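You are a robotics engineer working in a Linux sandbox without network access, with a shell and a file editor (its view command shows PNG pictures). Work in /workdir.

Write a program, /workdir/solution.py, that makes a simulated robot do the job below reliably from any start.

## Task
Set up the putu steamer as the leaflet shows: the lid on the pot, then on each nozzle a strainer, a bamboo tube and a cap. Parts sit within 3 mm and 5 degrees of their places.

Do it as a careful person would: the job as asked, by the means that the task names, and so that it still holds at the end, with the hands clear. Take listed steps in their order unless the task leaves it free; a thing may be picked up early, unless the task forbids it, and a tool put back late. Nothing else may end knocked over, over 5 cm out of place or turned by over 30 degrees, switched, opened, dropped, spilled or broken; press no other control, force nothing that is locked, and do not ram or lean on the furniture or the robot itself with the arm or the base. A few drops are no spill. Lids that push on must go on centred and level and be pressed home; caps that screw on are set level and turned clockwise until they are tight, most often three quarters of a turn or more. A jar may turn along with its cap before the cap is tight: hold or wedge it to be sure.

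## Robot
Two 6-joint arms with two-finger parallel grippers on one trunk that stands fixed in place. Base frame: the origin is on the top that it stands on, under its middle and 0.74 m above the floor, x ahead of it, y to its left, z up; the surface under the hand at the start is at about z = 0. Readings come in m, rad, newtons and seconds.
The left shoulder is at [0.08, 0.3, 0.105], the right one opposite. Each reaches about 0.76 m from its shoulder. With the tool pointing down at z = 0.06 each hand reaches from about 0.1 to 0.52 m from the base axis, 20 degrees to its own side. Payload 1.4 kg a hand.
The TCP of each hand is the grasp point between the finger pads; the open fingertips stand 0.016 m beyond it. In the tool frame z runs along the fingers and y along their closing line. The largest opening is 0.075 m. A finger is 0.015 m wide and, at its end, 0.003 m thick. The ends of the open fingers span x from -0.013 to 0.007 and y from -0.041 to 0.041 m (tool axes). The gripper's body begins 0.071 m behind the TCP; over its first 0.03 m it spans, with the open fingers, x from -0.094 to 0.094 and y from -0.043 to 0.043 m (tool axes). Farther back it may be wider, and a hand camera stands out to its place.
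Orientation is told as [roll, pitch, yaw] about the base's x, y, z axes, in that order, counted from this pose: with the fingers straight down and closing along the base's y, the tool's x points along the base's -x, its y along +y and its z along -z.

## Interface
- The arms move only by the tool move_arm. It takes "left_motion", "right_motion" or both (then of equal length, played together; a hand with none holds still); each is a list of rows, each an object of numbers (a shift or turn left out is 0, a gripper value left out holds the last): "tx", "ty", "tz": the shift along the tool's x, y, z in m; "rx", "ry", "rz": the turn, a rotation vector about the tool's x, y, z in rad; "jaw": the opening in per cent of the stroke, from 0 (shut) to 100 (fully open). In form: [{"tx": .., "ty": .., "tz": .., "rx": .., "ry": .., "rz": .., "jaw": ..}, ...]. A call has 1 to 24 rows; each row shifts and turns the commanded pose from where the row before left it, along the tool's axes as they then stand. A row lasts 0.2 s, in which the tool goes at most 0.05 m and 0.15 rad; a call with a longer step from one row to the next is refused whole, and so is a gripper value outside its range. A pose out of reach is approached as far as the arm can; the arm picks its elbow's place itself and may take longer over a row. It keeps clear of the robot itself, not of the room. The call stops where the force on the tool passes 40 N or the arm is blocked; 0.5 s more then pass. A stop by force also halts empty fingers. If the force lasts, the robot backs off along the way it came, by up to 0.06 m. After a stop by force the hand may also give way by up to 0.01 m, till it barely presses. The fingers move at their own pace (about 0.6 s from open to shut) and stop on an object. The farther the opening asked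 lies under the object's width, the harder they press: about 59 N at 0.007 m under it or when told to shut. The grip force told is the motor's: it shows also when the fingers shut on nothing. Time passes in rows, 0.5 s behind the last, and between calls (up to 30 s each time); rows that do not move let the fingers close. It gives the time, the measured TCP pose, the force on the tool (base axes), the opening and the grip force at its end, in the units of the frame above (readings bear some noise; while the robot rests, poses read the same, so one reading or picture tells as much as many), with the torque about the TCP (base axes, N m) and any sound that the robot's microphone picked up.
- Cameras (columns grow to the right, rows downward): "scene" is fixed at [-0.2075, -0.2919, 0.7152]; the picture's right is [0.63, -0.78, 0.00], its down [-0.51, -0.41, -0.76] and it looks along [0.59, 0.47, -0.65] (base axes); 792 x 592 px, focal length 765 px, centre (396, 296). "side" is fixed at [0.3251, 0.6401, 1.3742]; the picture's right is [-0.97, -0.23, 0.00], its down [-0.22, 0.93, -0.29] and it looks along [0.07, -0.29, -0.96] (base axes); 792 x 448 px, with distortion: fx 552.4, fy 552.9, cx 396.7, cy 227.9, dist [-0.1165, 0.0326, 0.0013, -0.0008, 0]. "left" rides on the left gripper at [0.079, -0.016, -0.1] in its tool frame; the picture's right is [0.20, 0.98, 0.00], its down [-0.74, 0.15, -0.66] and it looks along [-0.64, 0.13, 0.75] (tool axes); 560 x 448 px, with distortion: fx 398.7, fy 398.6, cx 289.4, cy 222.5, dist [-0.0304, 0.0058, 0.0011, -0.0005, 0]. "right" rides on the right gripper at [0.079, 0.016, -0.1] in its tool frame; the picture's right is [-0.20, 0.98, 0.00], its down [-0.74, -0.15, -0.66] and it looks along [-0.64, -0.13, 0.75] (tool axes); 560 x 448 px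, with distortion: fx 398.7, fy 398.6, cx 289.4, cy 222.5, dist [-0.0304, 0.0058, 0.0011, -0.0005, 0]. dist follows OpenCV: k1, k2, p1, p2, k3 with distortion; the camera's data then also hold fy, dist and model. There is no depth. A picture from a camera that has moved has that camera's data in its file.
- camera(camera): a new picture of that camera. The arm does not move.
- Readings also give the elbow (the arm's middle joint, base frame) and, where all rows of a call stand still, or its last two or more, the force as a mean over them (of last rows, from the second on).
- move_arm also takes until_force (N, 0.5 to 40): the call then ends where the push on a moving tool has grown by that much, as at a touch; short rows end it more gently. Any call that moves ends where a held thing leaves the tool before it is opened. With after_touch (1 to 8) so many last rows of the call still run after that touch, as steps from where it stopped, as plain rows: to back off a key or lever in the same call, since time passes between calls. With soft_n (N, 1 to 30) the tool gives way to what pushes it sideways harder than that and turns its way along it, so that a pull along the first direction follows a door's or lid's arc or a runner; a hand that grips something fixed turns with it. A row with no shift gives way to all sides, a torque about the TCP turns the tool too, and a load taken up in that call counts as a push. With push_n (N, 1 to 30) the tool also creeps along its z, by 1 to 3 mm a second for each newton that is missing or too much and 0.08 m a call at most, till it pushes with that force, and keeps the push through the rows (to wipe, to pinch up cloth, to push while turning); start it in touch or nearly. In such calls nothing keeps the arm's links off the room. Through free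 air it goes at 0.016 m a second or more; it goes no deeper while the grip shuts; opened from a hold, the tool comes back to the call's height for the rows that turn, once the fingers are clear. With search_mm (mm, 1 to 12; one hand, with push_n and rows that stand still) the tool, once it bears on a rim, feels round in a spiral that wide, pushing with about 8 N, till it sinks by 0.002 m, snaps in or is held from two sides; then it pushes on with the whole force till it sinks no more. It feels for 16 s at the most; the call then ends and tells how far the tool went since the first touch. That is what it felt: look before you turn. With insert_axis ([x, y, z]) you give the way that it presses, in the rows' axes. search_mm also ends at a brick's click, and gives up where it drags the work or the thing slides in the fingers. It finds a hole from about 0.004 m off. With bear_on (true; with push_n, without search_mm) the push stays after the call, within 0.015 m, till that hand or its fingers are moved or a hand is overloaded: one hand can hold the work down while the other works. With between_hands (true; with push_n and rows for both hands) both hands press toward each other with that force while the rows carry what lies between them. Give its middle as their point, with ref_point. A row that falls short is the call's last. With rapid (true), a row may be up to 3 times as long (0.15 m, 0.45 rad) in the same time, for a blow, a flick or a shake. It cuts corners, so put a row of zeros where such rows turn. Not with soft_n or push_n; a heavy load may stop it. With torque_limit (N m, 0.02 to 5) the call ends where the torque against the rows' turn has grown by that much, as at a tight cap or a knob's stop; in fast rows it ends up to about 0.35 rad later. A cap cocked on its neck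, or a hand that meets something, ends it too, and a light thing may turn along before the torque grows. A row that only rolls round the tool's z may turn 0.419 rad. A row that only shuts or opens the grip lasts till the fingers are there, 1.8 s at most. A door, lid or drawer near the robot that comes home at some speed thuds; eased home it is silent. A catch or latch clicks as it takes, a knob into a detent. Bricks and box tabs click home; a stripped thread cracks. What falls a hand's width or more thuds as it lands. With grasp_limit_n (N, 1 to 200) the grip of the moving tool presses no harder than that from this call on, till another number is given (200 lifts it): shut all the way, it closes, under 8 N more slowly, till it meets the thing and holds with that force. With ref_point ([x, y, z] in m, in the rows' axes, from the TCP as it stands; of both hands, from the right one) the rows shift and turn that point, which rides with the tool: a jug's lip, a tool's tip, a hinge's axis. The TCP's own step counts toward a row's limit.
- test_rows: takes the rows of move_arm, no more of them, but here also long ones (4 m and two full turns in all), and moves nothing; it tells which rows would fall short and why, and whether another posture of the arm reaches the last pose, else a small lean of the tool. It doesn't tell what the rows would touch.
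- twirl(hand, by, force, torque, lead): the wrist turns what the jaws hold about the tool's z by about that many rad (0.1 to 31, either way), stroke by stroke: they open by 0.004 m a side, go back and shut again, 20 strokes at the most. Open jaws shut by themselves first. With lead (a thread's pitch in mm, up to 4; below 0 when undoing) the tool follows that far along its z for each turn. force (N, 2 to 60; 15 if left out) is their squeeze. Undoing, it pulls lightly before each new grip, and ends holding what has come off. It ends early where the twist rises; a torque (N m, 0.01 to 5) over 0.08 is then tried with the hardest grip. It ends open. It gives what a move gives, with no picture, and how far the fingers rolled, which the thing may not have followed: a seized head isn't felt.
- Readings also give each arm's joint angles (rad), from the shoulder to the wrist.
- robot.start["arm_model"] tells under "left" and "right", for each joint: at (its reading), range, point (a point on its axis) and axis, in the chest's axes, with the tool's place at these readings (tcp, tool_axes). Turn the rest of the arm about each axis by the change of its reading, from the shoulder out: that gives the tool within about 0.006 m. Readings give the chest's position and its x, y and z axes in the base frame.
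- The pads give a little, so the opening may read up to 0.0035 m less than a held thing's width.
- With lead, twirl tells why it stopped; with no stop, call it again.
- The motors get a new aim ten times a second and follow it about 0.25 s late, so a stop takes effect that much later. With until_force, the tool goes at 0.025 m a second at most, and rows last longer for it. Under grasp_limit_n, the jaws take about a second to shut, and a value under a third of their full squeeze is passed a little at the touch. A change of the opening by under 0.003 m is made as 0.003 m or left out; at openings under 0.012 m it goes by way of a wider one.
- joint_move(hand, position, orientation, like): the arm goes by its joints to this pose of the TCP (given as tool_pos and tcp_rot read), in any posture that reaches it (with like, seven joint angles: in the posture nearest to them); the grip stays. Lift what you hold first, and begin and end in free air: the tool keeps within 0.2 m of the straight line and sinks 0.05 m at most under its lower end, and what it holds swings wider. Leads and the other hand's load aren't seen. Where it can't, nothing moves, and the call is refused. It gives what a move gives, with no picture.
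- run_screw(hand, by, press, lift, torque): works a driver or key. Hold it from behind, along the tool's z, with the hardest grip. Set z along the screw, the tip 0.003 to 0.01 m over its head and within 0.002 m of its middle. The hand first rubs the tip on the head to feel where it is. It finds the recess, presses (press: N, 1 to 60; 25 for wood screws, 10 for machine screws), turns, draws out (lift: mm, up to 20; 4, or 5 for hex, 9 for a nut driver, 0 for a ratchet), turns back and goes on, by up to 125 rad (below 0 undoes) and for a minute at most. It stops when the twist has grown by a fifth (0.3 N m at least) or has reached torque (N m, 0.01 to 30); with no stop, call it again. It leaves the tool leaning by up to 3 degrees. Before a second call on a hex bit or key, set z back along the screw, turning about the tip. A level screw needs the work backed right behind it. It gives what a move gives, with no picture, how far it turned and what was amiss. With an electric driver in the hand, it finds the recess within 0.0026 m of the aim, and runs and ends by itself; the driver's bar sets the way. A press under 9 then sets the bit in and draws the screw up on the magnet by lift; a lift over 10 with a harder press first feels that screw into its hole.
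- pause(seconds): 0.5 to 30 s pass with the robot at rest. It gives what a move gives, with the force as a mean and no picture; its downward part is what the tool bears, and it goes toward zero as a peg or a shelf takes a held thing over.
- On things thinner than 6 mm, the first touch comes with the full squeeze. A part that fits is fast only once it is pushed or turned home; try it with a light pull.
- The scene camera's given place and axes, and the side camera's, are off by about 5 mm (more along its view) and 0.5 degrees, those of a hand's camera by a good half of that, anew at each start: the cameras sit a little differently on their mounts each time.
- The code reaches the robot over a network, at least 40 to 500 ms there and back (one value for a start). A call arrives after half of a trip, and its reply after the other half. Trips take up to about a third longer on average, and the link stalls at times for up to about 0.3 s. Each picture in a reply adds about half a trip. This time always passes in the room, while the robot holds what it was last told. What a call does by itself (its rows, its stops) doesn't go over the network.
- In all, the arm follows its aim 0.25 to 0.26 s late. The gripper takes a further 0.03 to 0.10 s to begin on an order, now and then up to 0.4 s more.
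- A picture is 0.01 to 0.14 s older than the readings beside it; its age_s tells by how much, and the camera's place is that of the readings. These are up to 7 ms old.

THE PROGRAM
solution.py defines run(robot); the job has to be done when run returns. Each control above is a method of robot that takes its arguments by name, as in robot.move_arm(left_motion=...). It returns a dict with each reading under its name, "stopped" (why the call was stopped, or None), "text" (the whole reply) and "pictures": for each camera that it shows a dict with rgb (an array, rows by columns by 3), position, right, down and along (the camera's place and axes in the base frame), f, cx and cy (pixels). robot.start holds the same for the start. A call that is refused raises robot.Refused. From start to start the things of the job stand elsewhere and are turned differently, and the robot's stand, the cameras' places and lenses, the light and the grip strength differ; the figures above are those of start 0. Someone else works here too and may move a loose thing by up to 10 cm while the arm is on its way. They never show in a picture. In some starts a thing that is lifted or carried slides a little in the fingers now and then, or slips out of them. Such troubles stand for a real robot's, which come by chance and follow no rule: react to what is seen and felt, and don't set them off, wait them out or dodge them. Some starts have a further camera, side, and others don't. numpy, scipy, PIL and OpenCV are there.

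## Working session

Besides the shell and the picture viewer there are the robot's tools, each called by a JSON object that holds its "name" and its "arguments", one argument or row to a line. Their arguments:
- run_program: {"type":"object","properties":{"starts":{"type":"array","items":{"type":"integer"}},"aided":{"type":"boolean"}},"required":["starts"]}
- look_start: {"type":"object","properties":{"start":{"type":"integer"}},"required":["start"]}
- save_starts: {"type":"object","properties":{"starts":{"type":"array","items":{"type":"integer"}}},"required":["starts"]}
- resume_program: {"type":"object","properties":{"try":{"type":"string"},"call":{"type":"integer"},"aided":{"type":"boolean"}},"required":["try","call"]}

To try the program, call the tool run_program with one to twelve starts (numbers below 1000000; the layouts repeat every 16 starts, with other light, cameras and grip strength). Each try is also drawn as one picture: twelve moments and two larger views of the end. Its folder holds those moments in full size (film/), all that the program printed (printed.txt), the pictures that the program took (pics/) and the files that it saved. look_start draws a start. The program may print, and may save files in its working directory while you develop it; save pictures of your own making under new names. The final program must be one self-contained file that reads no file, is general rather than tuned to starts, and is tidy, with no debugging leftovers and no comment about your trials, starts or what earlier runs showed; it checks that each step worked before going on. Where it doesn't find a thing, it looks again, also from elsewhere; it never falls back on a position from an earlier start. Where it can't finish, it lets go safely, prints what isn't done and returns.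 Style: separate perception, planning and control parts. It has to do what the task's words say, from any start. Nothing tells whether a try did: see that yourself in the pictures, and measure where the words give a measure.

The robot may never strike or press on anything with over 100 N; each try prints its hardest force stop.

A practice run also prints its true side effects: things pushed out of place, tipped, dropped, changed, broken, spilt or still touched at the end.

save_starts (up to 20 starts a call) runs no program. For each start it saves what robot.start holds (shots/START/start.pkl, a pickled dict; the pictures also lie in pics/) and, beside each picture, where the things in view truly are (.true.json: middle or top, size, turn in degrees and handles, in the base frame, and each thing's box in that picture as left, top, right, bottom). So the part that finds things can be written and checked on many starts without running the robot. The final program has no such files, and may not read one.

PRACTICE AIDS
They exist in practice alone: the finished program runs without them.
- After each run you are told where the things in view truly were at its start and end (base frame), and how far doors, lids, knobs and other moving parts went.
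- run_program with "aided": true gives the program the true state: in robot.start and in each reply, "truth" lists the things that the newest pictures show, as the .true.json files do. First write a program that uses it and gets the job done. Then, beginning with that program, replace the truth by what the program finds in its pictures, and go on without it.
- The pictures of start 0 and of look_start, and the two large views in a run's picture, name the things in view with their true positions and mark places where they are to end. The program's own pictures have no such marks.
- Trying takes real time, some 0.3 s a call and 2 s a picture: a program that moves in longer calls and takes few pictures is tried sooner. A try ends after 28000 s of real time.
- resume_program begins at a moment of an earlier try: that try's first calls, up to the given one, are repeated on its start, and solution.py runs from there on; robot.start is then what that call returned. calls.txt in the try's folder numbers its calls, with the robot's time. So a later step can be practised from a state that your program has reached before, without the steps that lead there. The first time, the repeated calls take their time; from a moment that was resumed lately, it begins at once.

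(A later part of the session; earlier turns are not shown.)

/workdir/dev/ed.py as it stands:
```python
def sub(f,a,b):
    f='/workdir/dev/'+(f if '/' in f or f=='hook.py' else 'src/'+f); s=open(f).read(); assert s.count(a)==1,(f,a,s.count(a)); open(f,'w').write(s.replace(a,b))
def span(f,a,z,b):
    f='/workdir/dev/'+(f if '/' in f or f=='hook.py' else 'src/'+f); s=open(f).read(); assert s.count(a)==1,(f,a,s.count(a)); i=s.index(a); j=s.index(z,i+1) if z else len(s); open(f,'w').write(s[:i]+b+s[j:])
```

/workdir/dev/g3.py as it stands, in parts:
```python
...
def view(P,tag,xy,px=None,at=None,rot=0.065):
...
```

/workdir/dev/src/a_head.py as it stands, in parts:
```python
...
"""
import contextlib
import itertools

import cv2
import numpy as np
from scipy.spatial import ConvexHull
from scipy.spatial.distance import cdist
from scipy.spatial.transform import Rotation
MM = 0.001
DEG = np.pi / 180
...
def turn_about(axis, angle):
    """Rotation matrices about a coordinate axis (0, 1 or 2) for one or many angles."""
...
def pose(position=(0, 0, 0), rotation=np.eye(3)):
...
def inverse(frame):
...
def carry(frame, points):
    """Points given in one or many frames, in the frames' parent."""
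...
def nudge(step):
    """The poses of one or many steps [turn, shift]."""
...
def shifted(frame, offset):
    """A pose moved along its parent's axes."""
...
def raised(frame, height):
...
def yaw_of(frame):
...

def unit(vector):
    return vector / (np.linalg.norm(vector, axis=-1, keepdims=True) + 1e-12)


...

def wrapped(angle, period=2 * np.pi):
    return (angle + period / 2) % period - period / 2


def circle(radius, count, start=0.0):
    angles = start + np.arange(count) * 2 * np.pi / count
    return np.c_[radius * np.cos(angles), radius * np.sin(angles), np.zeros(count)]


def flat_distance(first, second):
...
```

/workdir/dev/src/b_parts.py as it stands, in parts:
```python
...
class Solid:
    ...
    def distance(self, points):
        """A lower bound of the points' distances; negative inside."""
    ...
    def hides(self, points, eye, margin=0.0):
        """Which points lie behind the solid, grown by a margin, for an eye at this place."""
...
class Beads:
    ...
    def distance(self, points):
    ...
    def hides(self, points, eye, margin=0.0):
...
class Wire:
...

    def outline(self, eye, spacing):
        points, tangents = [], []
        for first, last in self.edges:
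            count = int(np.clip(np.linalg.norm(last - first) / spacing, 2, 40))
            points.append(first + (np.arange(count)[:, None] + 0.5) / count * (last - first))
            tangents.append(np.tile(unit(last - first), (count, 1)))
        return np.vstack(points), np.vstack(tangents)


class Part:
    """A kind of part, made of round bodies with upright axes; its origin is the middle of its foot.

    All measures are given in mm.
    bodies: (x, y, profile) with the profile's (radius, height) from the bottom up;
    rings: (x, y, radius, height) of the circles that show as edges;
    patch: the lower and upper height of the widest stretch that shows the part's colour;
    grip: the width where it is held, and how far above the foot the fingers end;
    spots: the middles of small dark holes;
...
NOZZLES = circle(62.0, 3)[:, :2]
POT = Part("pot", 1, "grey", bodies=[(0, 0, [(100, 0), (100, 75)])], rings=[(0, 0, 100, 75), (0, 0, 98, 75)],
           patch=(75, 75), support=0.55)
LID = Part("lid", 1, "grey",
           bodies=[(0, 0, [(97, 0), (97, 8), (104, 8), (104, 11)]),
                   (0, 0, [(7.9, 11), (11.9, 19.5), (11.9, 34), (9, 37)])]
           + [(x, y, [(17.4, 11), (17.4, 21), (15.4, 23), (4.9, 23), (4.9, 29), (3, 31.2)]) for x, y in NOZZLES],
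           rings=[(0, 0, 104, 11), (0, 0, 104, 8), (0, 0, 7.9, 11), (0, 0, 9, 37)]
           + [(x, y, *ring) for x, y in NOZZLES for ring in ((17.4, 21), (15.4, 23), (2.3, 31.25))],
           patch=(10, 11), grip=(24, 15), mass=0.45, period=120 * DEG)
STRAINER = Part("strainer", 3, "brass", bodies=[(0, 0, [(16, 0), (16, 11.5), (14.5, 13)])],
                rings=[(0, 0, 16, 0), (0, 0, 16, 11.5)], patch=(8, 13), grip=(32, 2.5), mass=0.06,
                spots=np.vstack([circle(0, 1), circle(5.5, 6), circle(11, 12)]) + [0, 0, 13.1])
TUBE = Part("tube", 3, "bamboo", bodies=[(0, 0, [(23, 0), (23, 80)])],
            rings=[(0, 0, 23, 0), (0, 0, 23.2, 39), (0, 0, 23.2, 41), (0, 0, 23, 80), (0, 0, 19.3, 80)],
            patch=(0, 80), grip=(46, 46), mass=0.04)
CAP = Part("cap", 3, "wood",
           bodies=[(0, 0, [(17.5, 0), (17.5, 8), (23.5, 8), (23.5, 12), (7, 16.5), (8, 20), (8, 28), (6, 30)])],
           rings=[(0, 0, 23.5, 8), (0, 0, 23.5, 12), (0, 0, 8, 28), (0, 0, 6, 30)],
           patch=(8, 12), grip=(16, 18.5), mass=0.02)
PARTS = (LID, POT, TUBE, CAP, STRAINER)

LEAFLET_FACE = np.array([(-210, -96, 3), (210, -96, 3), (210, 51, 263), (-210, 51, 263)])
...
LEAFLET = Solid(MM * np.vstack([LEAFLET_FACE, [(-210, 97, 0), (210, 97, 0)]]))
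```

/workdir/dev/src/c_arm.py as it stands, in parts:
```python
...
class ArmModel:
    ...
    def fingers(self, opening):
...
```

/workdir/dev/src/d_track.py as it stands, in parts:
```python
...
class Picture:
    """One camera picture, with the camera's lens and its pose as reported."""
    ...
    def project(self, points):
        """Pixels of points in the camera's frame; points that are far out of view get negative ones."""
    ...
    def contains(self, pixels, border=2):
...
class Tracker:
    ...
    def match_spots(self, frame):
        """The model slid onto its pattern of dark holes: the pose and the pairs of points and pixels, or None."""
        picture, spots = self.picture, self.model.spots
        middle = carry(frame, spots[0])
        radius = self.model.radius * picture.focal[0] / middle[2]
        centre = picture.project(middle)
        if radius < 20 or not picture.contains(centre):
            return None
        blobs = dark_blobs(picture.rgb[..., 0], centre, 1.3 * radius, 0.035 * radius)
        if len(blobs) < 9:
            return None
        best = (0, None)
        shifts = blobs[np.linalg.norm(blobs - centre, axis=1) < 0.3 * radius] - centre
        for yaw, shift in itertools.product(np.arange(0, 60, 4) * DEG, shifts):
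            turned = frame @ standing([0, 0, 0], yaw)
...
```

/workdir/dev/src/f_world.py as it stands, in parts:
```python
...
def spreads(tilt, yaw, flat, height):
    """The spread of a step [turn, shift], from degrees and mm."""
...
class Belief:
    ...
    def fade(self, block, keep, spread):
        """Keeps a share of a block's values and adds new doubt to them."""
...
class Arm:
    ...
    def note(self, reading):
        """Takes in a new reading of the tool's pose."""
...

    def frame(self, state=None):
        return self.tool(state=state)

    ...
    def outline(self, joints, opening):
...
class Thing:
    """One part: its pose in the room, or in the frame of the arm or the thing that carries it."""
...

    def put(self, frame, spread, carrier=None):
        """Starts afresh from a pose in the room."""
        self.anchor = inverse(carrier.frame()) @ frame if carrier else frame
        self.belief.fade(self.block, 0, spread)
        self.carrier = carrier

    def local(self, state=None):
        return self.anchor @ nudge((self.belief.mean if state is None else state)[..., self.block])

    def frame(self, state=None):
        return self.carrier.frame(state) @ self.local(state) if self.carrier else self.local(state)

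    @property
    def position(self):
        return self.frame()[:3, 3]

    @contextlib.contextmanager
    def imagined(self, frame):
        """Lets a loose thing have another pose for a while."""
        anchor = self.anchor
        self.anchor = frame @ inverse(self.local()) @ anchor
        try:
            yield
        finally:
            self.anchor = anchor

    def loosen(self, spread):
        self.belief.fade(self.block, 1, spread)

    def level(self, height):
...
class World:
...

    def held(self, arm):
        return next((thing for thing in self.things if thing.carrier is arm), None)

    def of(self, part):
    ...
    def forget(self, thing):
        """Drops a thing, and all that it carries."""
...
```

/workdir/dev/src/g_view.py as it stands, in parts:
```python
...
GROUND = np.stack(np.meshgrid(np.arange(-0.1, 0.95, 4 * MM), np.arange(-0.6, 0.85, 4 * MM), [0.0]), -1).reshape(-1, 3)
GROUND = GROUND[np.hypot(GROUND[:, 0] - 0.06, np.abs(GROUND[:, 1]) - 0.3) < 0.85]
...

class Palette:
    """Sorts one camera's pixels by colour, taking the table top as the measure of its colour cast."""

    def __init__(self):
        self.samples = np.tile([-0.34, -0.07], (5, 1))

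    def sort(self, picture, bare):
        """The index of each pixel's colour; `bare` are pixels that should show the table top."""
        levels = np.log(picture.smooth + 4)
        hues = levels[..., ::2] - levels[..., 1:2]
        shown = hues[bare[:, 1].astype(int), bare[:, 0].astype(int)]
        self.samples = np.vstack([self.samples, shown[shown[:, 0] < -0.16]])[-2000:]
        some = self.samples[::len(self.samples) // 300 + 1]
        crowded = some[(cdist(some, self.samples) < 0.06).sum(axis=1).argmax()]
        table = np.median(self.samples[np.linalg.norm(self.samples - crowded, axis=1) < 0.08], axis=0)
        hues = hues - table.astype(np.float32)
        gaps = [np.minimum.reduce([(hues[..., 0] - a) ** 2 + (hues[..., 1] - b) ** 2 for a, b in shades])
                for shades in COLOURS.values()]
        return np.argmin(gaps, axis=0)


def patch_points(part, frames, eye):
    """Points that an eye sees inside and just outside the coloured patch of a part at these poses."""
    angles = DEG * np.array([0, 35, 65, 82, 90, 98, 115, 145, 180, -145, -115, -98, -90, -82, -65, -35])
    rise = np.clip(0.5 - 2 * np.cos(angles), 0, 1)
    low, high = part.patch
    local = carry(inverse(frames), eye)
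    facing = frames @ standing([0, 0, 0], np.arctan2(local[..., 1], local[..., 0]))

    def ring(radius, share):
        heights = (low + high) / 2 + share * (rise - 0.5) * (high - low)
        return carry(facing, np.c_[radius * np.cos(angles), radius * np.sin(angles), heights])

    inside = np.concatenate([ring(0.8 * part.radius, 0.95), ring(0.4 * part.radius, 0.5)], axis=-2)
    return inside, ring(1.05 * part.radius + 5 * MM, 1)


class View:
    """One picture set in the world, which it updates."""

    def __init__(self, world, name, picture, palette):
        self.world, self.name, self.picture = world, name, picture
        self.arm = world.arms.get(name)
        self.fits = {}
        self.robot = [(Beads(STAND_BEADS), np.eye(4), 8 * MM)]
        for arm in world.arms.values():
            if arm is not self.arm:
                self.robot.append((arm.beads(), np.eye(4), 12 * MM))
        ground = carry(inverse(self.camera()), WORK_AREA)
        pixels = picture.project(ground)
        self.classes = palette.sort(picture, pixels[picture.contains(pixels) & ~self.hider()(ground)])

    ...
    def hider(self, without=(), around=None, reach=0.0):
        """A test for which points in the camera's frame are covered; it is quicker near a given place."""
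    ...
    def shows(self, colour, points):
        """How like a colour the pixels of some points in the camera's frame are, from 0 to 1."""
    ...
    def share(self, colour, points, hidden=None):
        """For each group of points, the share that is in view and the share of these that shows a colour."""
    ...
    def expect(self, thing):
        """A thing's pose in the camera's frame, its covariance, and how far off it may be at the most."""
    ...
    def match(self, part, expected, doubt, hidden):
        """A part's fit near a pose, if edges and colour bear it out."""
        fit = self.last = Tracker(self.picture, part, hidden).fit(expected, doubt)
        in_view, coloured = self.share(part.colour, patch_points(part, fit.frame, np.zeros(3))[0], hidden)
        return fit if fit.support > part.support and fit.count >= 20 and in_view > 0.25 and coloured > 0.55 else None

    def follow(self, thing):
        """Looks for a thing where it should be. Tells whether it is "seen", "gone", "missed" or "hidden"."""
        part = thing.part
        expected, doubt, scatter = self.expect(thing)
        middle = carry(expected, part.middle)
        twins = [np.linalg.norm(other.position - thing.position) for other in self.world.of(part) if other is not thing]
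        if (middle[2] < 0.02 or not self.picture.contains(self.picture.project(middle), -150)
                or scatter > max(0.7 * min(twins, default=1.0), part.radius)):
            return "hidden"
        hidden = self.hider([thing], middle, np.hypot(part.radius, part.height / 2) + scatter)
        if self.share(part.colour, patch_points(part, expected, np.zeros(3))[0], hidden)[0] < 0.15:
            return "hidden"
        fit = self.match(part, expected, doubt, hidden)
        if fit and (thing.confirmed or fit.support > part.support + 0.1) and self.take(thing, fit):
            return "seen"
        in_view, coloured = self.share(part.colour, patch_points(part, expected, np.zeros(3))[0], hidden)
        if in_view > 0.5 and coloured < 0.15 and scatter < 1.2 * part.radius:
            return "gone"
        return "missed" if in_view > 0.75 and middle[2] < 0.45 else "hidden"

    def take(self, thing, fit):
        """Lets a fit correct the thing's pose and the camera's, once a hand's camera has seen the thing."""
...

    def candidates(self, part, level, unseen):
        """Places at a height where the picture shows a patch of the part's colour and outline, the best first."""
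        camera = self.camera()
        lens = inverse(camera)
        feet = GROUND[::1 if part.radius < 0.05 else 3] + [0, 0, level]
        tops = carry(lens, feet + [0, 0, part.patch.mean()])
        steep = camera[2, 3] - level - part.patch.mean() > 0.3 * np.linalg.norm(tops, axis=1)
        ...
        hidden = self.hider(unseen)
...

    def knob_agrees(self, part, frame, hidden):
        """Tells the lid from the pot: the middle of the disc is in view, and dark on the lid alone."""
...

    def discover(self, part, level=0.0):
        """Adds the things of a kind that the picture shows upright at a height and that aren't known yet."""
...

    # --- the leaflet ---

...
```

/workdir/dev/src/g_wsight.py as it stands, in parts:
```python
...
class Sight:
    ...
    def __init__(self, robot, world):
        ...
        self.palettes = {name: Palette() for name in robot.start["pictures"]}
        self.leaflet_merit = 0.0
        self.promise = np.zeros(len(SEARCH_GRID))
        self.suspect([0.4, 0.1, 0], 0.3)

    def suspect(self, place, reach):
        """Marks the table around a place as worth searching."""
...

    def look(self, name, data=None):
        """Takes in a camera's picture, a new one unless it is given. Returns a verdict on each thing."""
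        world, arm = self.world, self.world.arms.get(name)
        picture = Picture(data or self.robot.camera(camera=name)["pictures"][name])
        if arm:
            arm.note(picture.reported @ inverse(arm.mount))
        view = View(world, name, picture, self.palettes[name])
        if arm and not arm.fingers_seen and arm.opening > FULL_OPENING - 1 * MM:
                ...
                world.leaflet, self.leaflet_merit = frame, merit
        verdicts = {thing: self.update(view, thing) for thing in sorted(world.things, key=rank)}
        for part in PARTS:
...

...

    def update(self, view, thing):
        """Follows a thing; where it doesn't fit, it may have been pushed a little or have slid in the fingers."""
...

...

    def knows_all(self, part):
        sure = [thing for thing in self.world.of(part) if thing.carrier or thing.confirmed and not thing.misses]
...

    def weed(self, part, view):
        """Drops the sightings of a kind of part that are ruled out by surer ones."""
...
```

View /workdir/v/a.png

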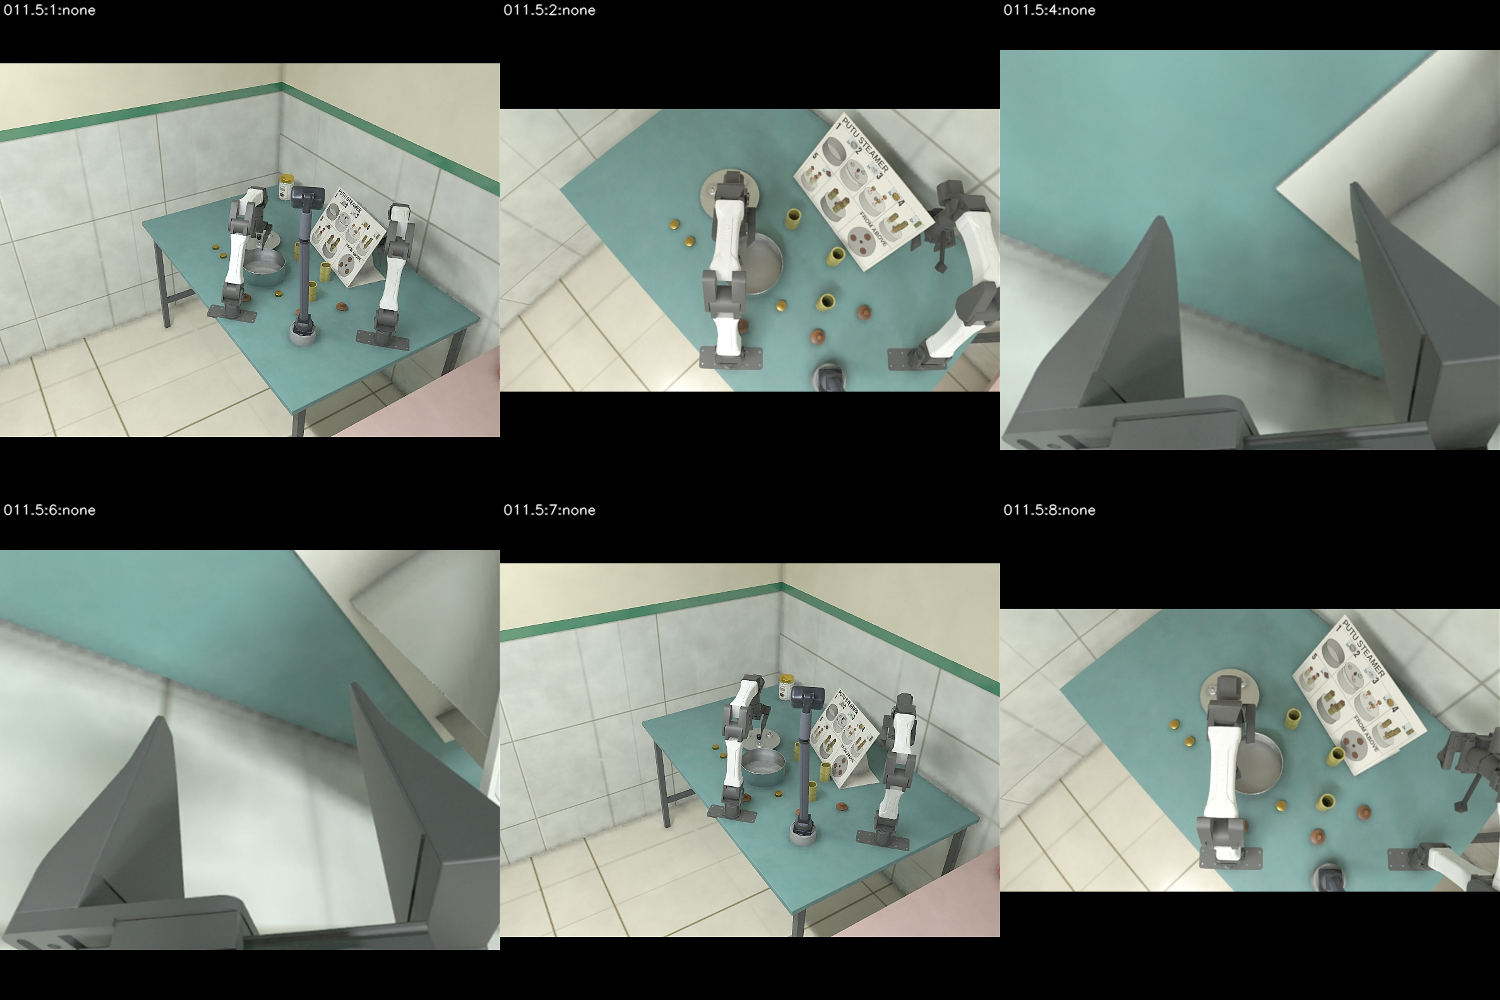

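```bash
cd /workdir/dev; cp -r src src_v1; cat > /tmp/e2.py <<'E'
import sys; sys.path.insert(0,'/workdir/dev')
from ed import *
sub('a_head.py','import itertools\n','import itertools\n')
sub('a_head.py','import contextlib\n','import collections\nimport contextlib\n')
sub('a_head.py','from scipy.spatial import ConvexHull\n','from scipy.sparse.csgraph import dijkstra\nfrom scipy.spatial import ConvexHull\n')
sub('a_head.py','''def unit(vector):''','''def lean_of(frame):
    return np.arccos(np.clip(frame[..., 2, 2], -1, 1))


def bearing(vector):
    return np.arctan2(vector[..., 1], vector[..., 0])


def unit(vector):''')
span('a_head.py','def wrapped(','def circle','''def wrapped(angle):
    return (angle + np.pi) % (2 * np.pi) - np.pi


''')
# ---- parts
span('b_parts.py','class Part:','    def outline(self, eye, spacing):\n        """Points and tangents','''class Handle:
    """A place to hold a part, in mm: the height that the fingers' ends reach, the part's width there, and how
    far the part may rise above them."""

    def __init__(self, height, width, rise):
        self.height, self.width, self.rise = MM * np.array([height, width, rise], float)


class Part:
    """A kind of part, made of round bodies with upright axes; its origin is the middle of its foot.

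    Measures are given in mm and degrees.
    bodies: (x, y, profile) with the profile's (radius, height) from the bottom up;
    rings: (x, y, radius, height) of the circles that show as edges;
    patch: the lower and upper height of the widest stretch that shows the part's colour;
    spots: the middles of small dark holes;
    support: the least share of the outline that a picture has to bear out;
    handle, waist: where it is held when it stands, and when it has fallen over;
    falls: the leans at which it stays when it has fallen over;
    hooks: (x, y, radius, height) of the tops behind which a fingertip can catch it.
    """

    def __init__(self, name, count, colour, bodies, rings, patch, spots=(), support=0.45, mass=0.0, handle=None,
                 waist=None, falls=(), hooks=()):
        self.name, self.count, self.colour, self.support, self.mass = name, count, colour, support, mass
        self.handle, self.waist, self.falls = handle, waist, DEG * np.array(falls, float)
        self.cones = MM * np.array([(x, y, *low, *high) for x, y, profile in bodies
                                    for low, high in zip(profile, profile[1:]) if high[1] > low[1]], float)
        self.rings = MM * np.array(rings, float)
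        self.patch = MM * np.array(patch, float)
        self.spots = MM * np.array(spots, float).reshape(-1, 3)
        self.hooks = MM * np.array(hooks, float).reshape(-1, 4)
        self.radius = self.cones[:, [2, 4]].max()
        self.height = self.cones[:, 5].max()
        self.middle = np.array([0, 0, self.height / 2])
        self.round = not self.cones[:, :2].any()

    def depth(self, frame):
        """How far the lowest point lies below the middle, at one or many poses."""
        radii, heights = self.cones[:, 2:].reshape(-1, 2).T
        lean = lean_of(frame)[..., None]
        return (radii * np.sin(lean) - (heights - self.middle[2]) * np.cos(lean)).max(axis=-1)

    def resting(self, place, rotation):
        """The poses in which the part, turned in these ways, rests on these places."""
        centred = pose(rotation=rotation) @ pose(-self.middle)
        return shifted(raised(centred, self.depth(centred)), place)

''')
sub('b_parts.py','patch=(10, 11), grip=(24, 15), mass=0.45, period=120 * DEG)','patch=(10, 11), mass=0.45, handle=Handle(15, 24, 22), hooks=[(x, y, 4.9, 30) for x, y in NOZZLES])')
span('b_parts.py','STRAINER = Part(','PARTS =','''STRAINER = Part("strainer", 3, "brass", bodies=[(0, 0, [(16, 0), (16, 11.5), (14.5, 13)])],
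                rings=[(0, 0, 16, 0), (0, 0, 14, 0), (0, 0, 16, 11.5)], patch=(8, 13),
                spots=np.vstack([circle(0, 1), circle(5.5, 6), circle(11, 12)]) + [0, 0, 13.1], mass=0.06,
                handle=Handle(2.5, 32, 10.5), waist=Handle(6, 32, 26), falls=(90, 180), hooks=[(0, 0, 16, 12)])
TUBE = Part("tube", 3, "bamboo", bodies=[(0, 0, [(23, 0), (23, 80)])],
            rings=[(0, 0, 19.3, 0), (0, 0, 23, 0), (0, 0, 23.2, 39), (0, 0, 23.2, 41), (0, 0, 23, 80), (0, 0, 19.3, 80)],
            patch=(0, 80), mass=0.04, handle=Handle(46, 46, 34), waist=Handle(40, 46, 34), falls=(90,))
CAP = Part("cap", 3, "wood",
           bodies=[(0, 0, [(17.5, 0), (17.5, 8), (23.5, 8), (23.5, 12), (7, 16.5), (8, 20), (8, 28), (6, 30)])],
           rings=[(0, 0, 17.5, 0), (0, 0, 23.5, 8), (0, 0, 23.5, 12), (0, 0, 8, 28), (0, 0, 6, 30)],
           patch=(8, 12), mass=0.02, handle=Handle(18.5, 16, 11.5), waist=Handle(10, 47, 32), falls=(134, 180))
''')
# ---- world
span('f_world.py','    def put(self, frame, spread, carrier=None):','    def frame(self, state=None):\n        return self.carrier','''    def put(self, frame, spread, carrier=None):
        """Starts afresh from a pose in the room; the spread counts about the part's middle, in level axes."""
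        level = pose(carry(frame, self.part.middle))
        self.anchor = inverse(carrier.frame()) @ level if carrier else level
        self.attitude, self.carrier = inverse(level) @ frame, carrier
        self.belief.fade(self.block, 0, spread)

    def local(self, state=None):
        return self.anchor @ nudge((self.belief.mean if state is None else state)[..., self.block]) @ self.attitude

''')
sub('f_world.py','''    def position(self):
        return self.frame()[:3, 3]
''','''    def position(self):
        """The place under the part's middle on which it rests."""
        frame = self.frame()
        return carry(frame, self.part.middle) - [0, 0, self.part.depth(frame)]

    @property
    def fallen(self):
        return self.part.waist is not None and lean_of(self.frame()) > 35 * DEG

    @property
    def handle(self):
        return self.part.waist if self.fallen else self.part.handle
''')
sub('f_world.py','''    def loosen(self, spread):
        self.belief.fade(self.block, 1, spread)
''','''    def loosen(self, tilt, yaw, flat, height):
        """Allows for a move by about so many degrees and mm."""
        spins = self.part.round and not self.fallen
        self.belief.fade(self.block, 1, spreads(tilt, 0 if spins else yaw, flat, height))
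''')
sub('f_world.py','''    def held(self, arm):''','''    def bears(self, thing):
        """Whether anything sits on or over a thing."""
        return any(other.seat and thing in other.seat.near for other in self.things)

    def held(self, arm):''')
# ---- view
span('g_view.py','def patch_points','class View','''def patch_points(part, frames):
    """Points that a camera sees inside and just outside the coloured patch of a part at these poses in its frame."""
    angles = DEG * np.array([0, 35, 65, 82, 90, 98, 115, 145, 180, -145, -115, -98, -90, -82, -65, -35])
    low, high = part.patch
    eye = inverse(frames)[..., :3, 3]
    rise = np.clip(-2 * np.cos(angles), -0.5, 0.5) * np.sign(eye[..., 2:] - (low + high) / 2)
    around = angles + bearing(eye)[..., None]

    def ring(radius, span):
        return carry(frames, np.stack([radius * np.cos(around), radius * np.sin(around),
                                       (low + high) / 2 + span * rise], axis=-1))

    inside = [ring(0.8 * part.radius, 0.95 * (high - low)), ring(0.4 * part.radius, 0.5 * (high - low))]
    sideways = 1 - np.abs(unit(eye)[..., 2:])
    return np.concatenate(inside, axis=-2), ring(1.05 * part.radius + 5 * MM, high - low + 16 * MM * sideways ** 2)


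''')
s=open('/workdir/dev/src/g_view.py').read()
s=s.replace('patch_points(part, fit.frame, np.zeros(3))','patch_points(part, fit.frame)').replace('patch_points(part, expected, np.zeros(3))','patch_points(part, expected)')
open('/workdir/dev/src/g_view.py','w').write(s)
sub('g_view.py','''        return fit if fit.support > part.support and fit.count >= 20 and in_view > 0.25 and coloured > 0.55 else None
''','''        good = fit.support > part.support and fit.count >= 20 and in_view > 0.25
        return fit if good and coloured > np.clip(1.6 - 2 * fit.support, 0.15, 0.55) else None
''')
span('g_view.py','    def candidates(','    def knob_agrees','''    def candidates(self, part, level, lean, unseen):
        """Poses with a lean, at a height, in which the part covers a patch of its colour and outline in the
        picture; each with a score, the best first."""
        world, camera = self.world, self.camera()
        lens, hidden = inverse(camera), self.hider(unseen)
        yaws = [0.0] if abs(np.sin(lean)) < 0.1 else DEG * np.arange(0, 360, 20)
        attitudes = part.resting([0, 0, 0], turn_about(2, yaws) @ turn_about(1, lean))
        height = carry(attitudes[0], [0, 0, part.patch.mean()])[2]
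        feet = GROUND[::1 if part.radius < 0.05 else 3] + [0, 0, level]
        if level and part is not LID:
            feet = feet[np.linalg.norm(feet - world.of(POT)[0].position, axis=1) < np.hypot(LID.radius, level)]
        tops = carry(lens, feet + [0, 0, height])
        keep = camera[2, 3] - level - height > 0.3 * np.linalg.norm(tops, axis=1)
        keep &= self.picture.contains(self.picture.project(tops)) & (self.shows(part.colour, tops) > 0)
        feet = feet[keep][~hidden(tops[keep])]
        if world.leaflet is not None:
            feet = feet[LEAFLET.distance(carry(inverse(world.leaflet), feet + [0, 0, height])) > 0.5 * part.radius]
        feet = feet[::len(feet) * len(yaws) // 20000 + 1]
        frames = shifted(attitudes, feet[:, None]).reshape(-1, 4, 4)
        inside, outside = patch_points(part, lens @ frames)
        rough = self.share(part.colour, inside)[1] - 0.6 * self.share(part.colour, outside)[1]
        order = [index for index in np.argsort(-rough)[:600] if rough[index] > 0.42]
        frames, inside, outside = frames[order], inside[order], outside[order]
        in_view, coloured = self.share(part.colour, inside, hidden)
        around, spilt = self.share(part.colour, outside, hidden)
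        ground = self.share("table", outside, hidden)[1] + (level > 0) * self.share("grey", outside, hidden)[1]
        scores = (coloured - spilt + 0.1 * in_view) * (in_view > 0.6) * (around > 0.5) * (ground > 0.35)
        middles, found = carry(frames, part.middle), []
        for index in np.argsort(-scores):
            alike = [other for other in found if flat_distance(middles[index], middles[other]) < 1.6 * part.radius]
            if scores[index] > 0.62 and (not alike or len(alike) == 1 and frames[index, :3, 2] @ frames[alike[0], :3, 2] < 0.3):
                found.append(index)
        return [(scores[index], frames[index]) for index in found[:(part.count + 2) * min(len(yaws), 2)]]

''')
span('g_view.py','    def discover(','    # --- the leaflet','''    def sightings(self, part, perch, lean, unseen):
        """Where the picture shows a part with a lean on a perch: how well it fits, the pose and the fit."""
        for score, frame in self.candidates(part, perch.level, lean, unseen):
            slack = 3 + 5 * np.linalg.norm(frame[:3, 3] - self.camera()[:3, 3]) + 40 * part.radius
            yaw = 28 if not part.round else 0.01 + 12 * abs(np.sin(lean))
            spread = spreads(perch.tilt + abs(np.sin(2 * lean)), yaw, slack, perch.height)
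            guess = Thing(part, self.world.belief, frame, spread, self.world.scratch)
            expected, doubt, scatter = self.expect(guess)
            if any(other not in unseen for other in self.rivals(guess, scatter)):
                continue
            hidden = self.hider(unseen, carry(expected, part.middle), np.hypot(part.radius, part.height / 2) + scatter)
            fit = self.match(part, expected, doubt, hidden)
            if fit and fit.support > part.support + 0.1 and self.knob_agrees(part, fit.frame, hidden):
                turned = yaw_of(self.camera() @ fit.frame @ inverse(frame))
                frame = part.resting(guess.position, turn_about(2, turned) @ frame[:3, :3])
                spread[2:5] = spreads(0, min(yaw, 5), 50 if self.arm else 2 * slack, 0)[2:5]
                yield fit.merit + 0.5 * score - perch.level, frame, spread, scatter, fit

    def rivals(self, thing, scatter):
        """The known things of a kind that are so close to one as to be the same."""
        part = thing.part
        return [other for other in self.world.of(part) if np.linalg.norm(
            carry(other.frame(), part.middle) - carry(thing.frame(), part.middle)) < max(part.radius, part.height / 2) + scatter / 2]

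    def discover(self, part, perches, leans):
        """Adds the things of a kind that the picture shows and that aren't known yet."""
        world = self.world
        unseen = [thing for thing in world.things if thing not in self.fits and not thing.carrier]
        found = [sighting for perch in perches for lean in leans for sighting in self.sightings(part, perch, lean, unseen)]
        for _, frame, spread, scatter, fit in sorted(found, key=lambda sighting: -sighting[0]):
            rivals = self.rivals(Thing(part, world.belief, frame, spread, world.scratch), scatter)
            middle = carry(fit.frame, part.middle)
            if any(other not in unseen for other in rivals) or any(
                    other.part is part and part.hides(carry(inverse(seen.frame), 1.5 * middle[None]), inverse(seen.frame)[:3, 3])[0]
                    for other, seen in self.fits.items()):
                continue
            if not self.arm and any(other.confirmed and not other.misses for other in rivals):
                for other in rivals:
                    other.misses += 1
                continue
            thing = Thing(part, world.belief, frame, spread)
            if self.take(thing, fit):
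                world.things = [other for other in world.things if other not in rivals] + [thing]

''')
sub('g_view.py','''

class Palette:''','''
Perch = collections.namedtuple("Perch", "level tilt height")  # a height to rest at; the spreads in degrees and mm
ON_TABLE, ON_LID, ASKEW = Perch(0.0, 0.1, 0.3), Perch(0.082, 7, 5), (Perch(0.01, 9, 15), Perch(0.06, 7, 10))


class Palette:''')
sub('d_track.py','''        if radius < 20 or not picture.contains(centre):''','''        if radius < 20 or not picture.contains(centre) or inverse(frame)[2, 3] < spots[0, 2]:''')
# ---- sight
sub('g_wsight.py','''        self.leaflet_merit = 0.0
''','''        self.leaflet_merit = 0.0
        self.upset = False
''')
span('g_wsight.py','        picture = Picture(data or','        view = View(','''        reply = reply or self.robot.camera(camera=name)
        picture = Picture(reply["pictures"][name])
        if arm:
            arm.note(picture.reported @ inverse(arm.mount))
''')
sub('g_wsight.py','''    def look(self, name, data=None):
        """Takes in a camera's picture, a new one unless it is given. Returns a verdict on each thing."""''','''    def look(self, name, reply=None):
        """Takes in a camera's picture, a new one unless a reply is given. Returns a verdict on each thing."""''')
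span('g_wsight.py','        verdicts = {thing:','        ground = carry','''        hints = [thing for thing in world.things if self.upset and not thing.confirmed]
        verdicts = {thing: self.update(view, thing) for thing in sorted(world.things, key=rank) if thing not in hints}
        for part in PARTS:
            if not self.knows_all(part):
                view.discover(part, self.perches(part), [0.0, *part.falls] if self.upset else [0.0])
            verdicts.update({thing: self.update(view, thing) for thing in world.of(part) if thing in hints})
            self.weed(part, view)
''')
span('g_wsight.py','    def update(','    def knows_all','''    def perches(self, part):
        """Where a part may be; once something has fallen, that isn't on the table alone."""
        if self.upset and part is LID:
            return [ON_TABLE, *ASKEW]
        return [ON_TABLE, ON_LID] if self.upset and any(lid.seat for lid in self.world.of(LID)) else [ON_TABLE]

    def update(self, view, thing):
        """Follows a thing; where it doesn't fit, it may have been pushed a little or have slid in the fingers."""
        verdict = view.follow(thing)
        held = view.arm and thing.carrier is view.arm
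        for scale in (1, 2.5) if held else (1,):
            if view.arm and (verdict == "missed" or held and verdict == "gone"):
                self.world.belief.fade(view.arm.offsets, 1, np.full(6, 0.1 * DEG))
                raised_up = thing.carrier or thing.position[2] > 5 * MM
                thing.loosen(*scale * np.array((7, 20, 5, 5) if raised_up else (0, 20, 8, 0)))
                verdict = view.follow(thing)
        if verdict == "seen" and (view.arm or not thing.carrier):
            thing.misses = 0
        elif verdict in ("missed", "gone"):
            thing.misses += 1
            if not thing.carrier and (verdict == "gone" or thing.misses > 3):
                self.lose(thing)
        return verdict

    def lose(self, thing):
        self.suspect(thing.position * [1, 1, 0], 0.1)
        self.world.forget(thing)

    def lose_fallen(self, thing):
        """Takes in that a thing has fallen: it may lie any way up, and may have pushed others."""
        self.lose(thing)
        self.upset = True
        for other in self.world.things:
            if not other.carrier and other.part is not POT:
                other.loosen(0, 5, 4, 0)

''')
E
python /tmp/e2.py; grep -n "period\|grip_width\|grip_height" src/*.py | cut -c1-80
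```

```text
src/b_parts.py:45:    spots, period = np.zeros((0, 3)), 2 * np.pi
src/h_plan.py:21:    return raised(pose(rotation=tool_rotation(heading, tilt)) @
src/h_plan.py:27:    return shifted(tool, way / np.maximum(way[..., 2:], 1) * (p
src/h_plan.py:31:    return min(part.grip_width + 24 * MM, FULL_OPENING)
src/h_plan.py:35:    return part.grip_width + 12 * MM
src/h_plan.py:129:        going = self.worth(down, part.grip_width, near=seat.ne
src/j_job.py:183:        return abs(self.hand.arm.opening + 1.5 * MM - thing.par
src/j_job.py:226:        thing.put(frame, spreads(3, 15 if part.period else 0.01
```

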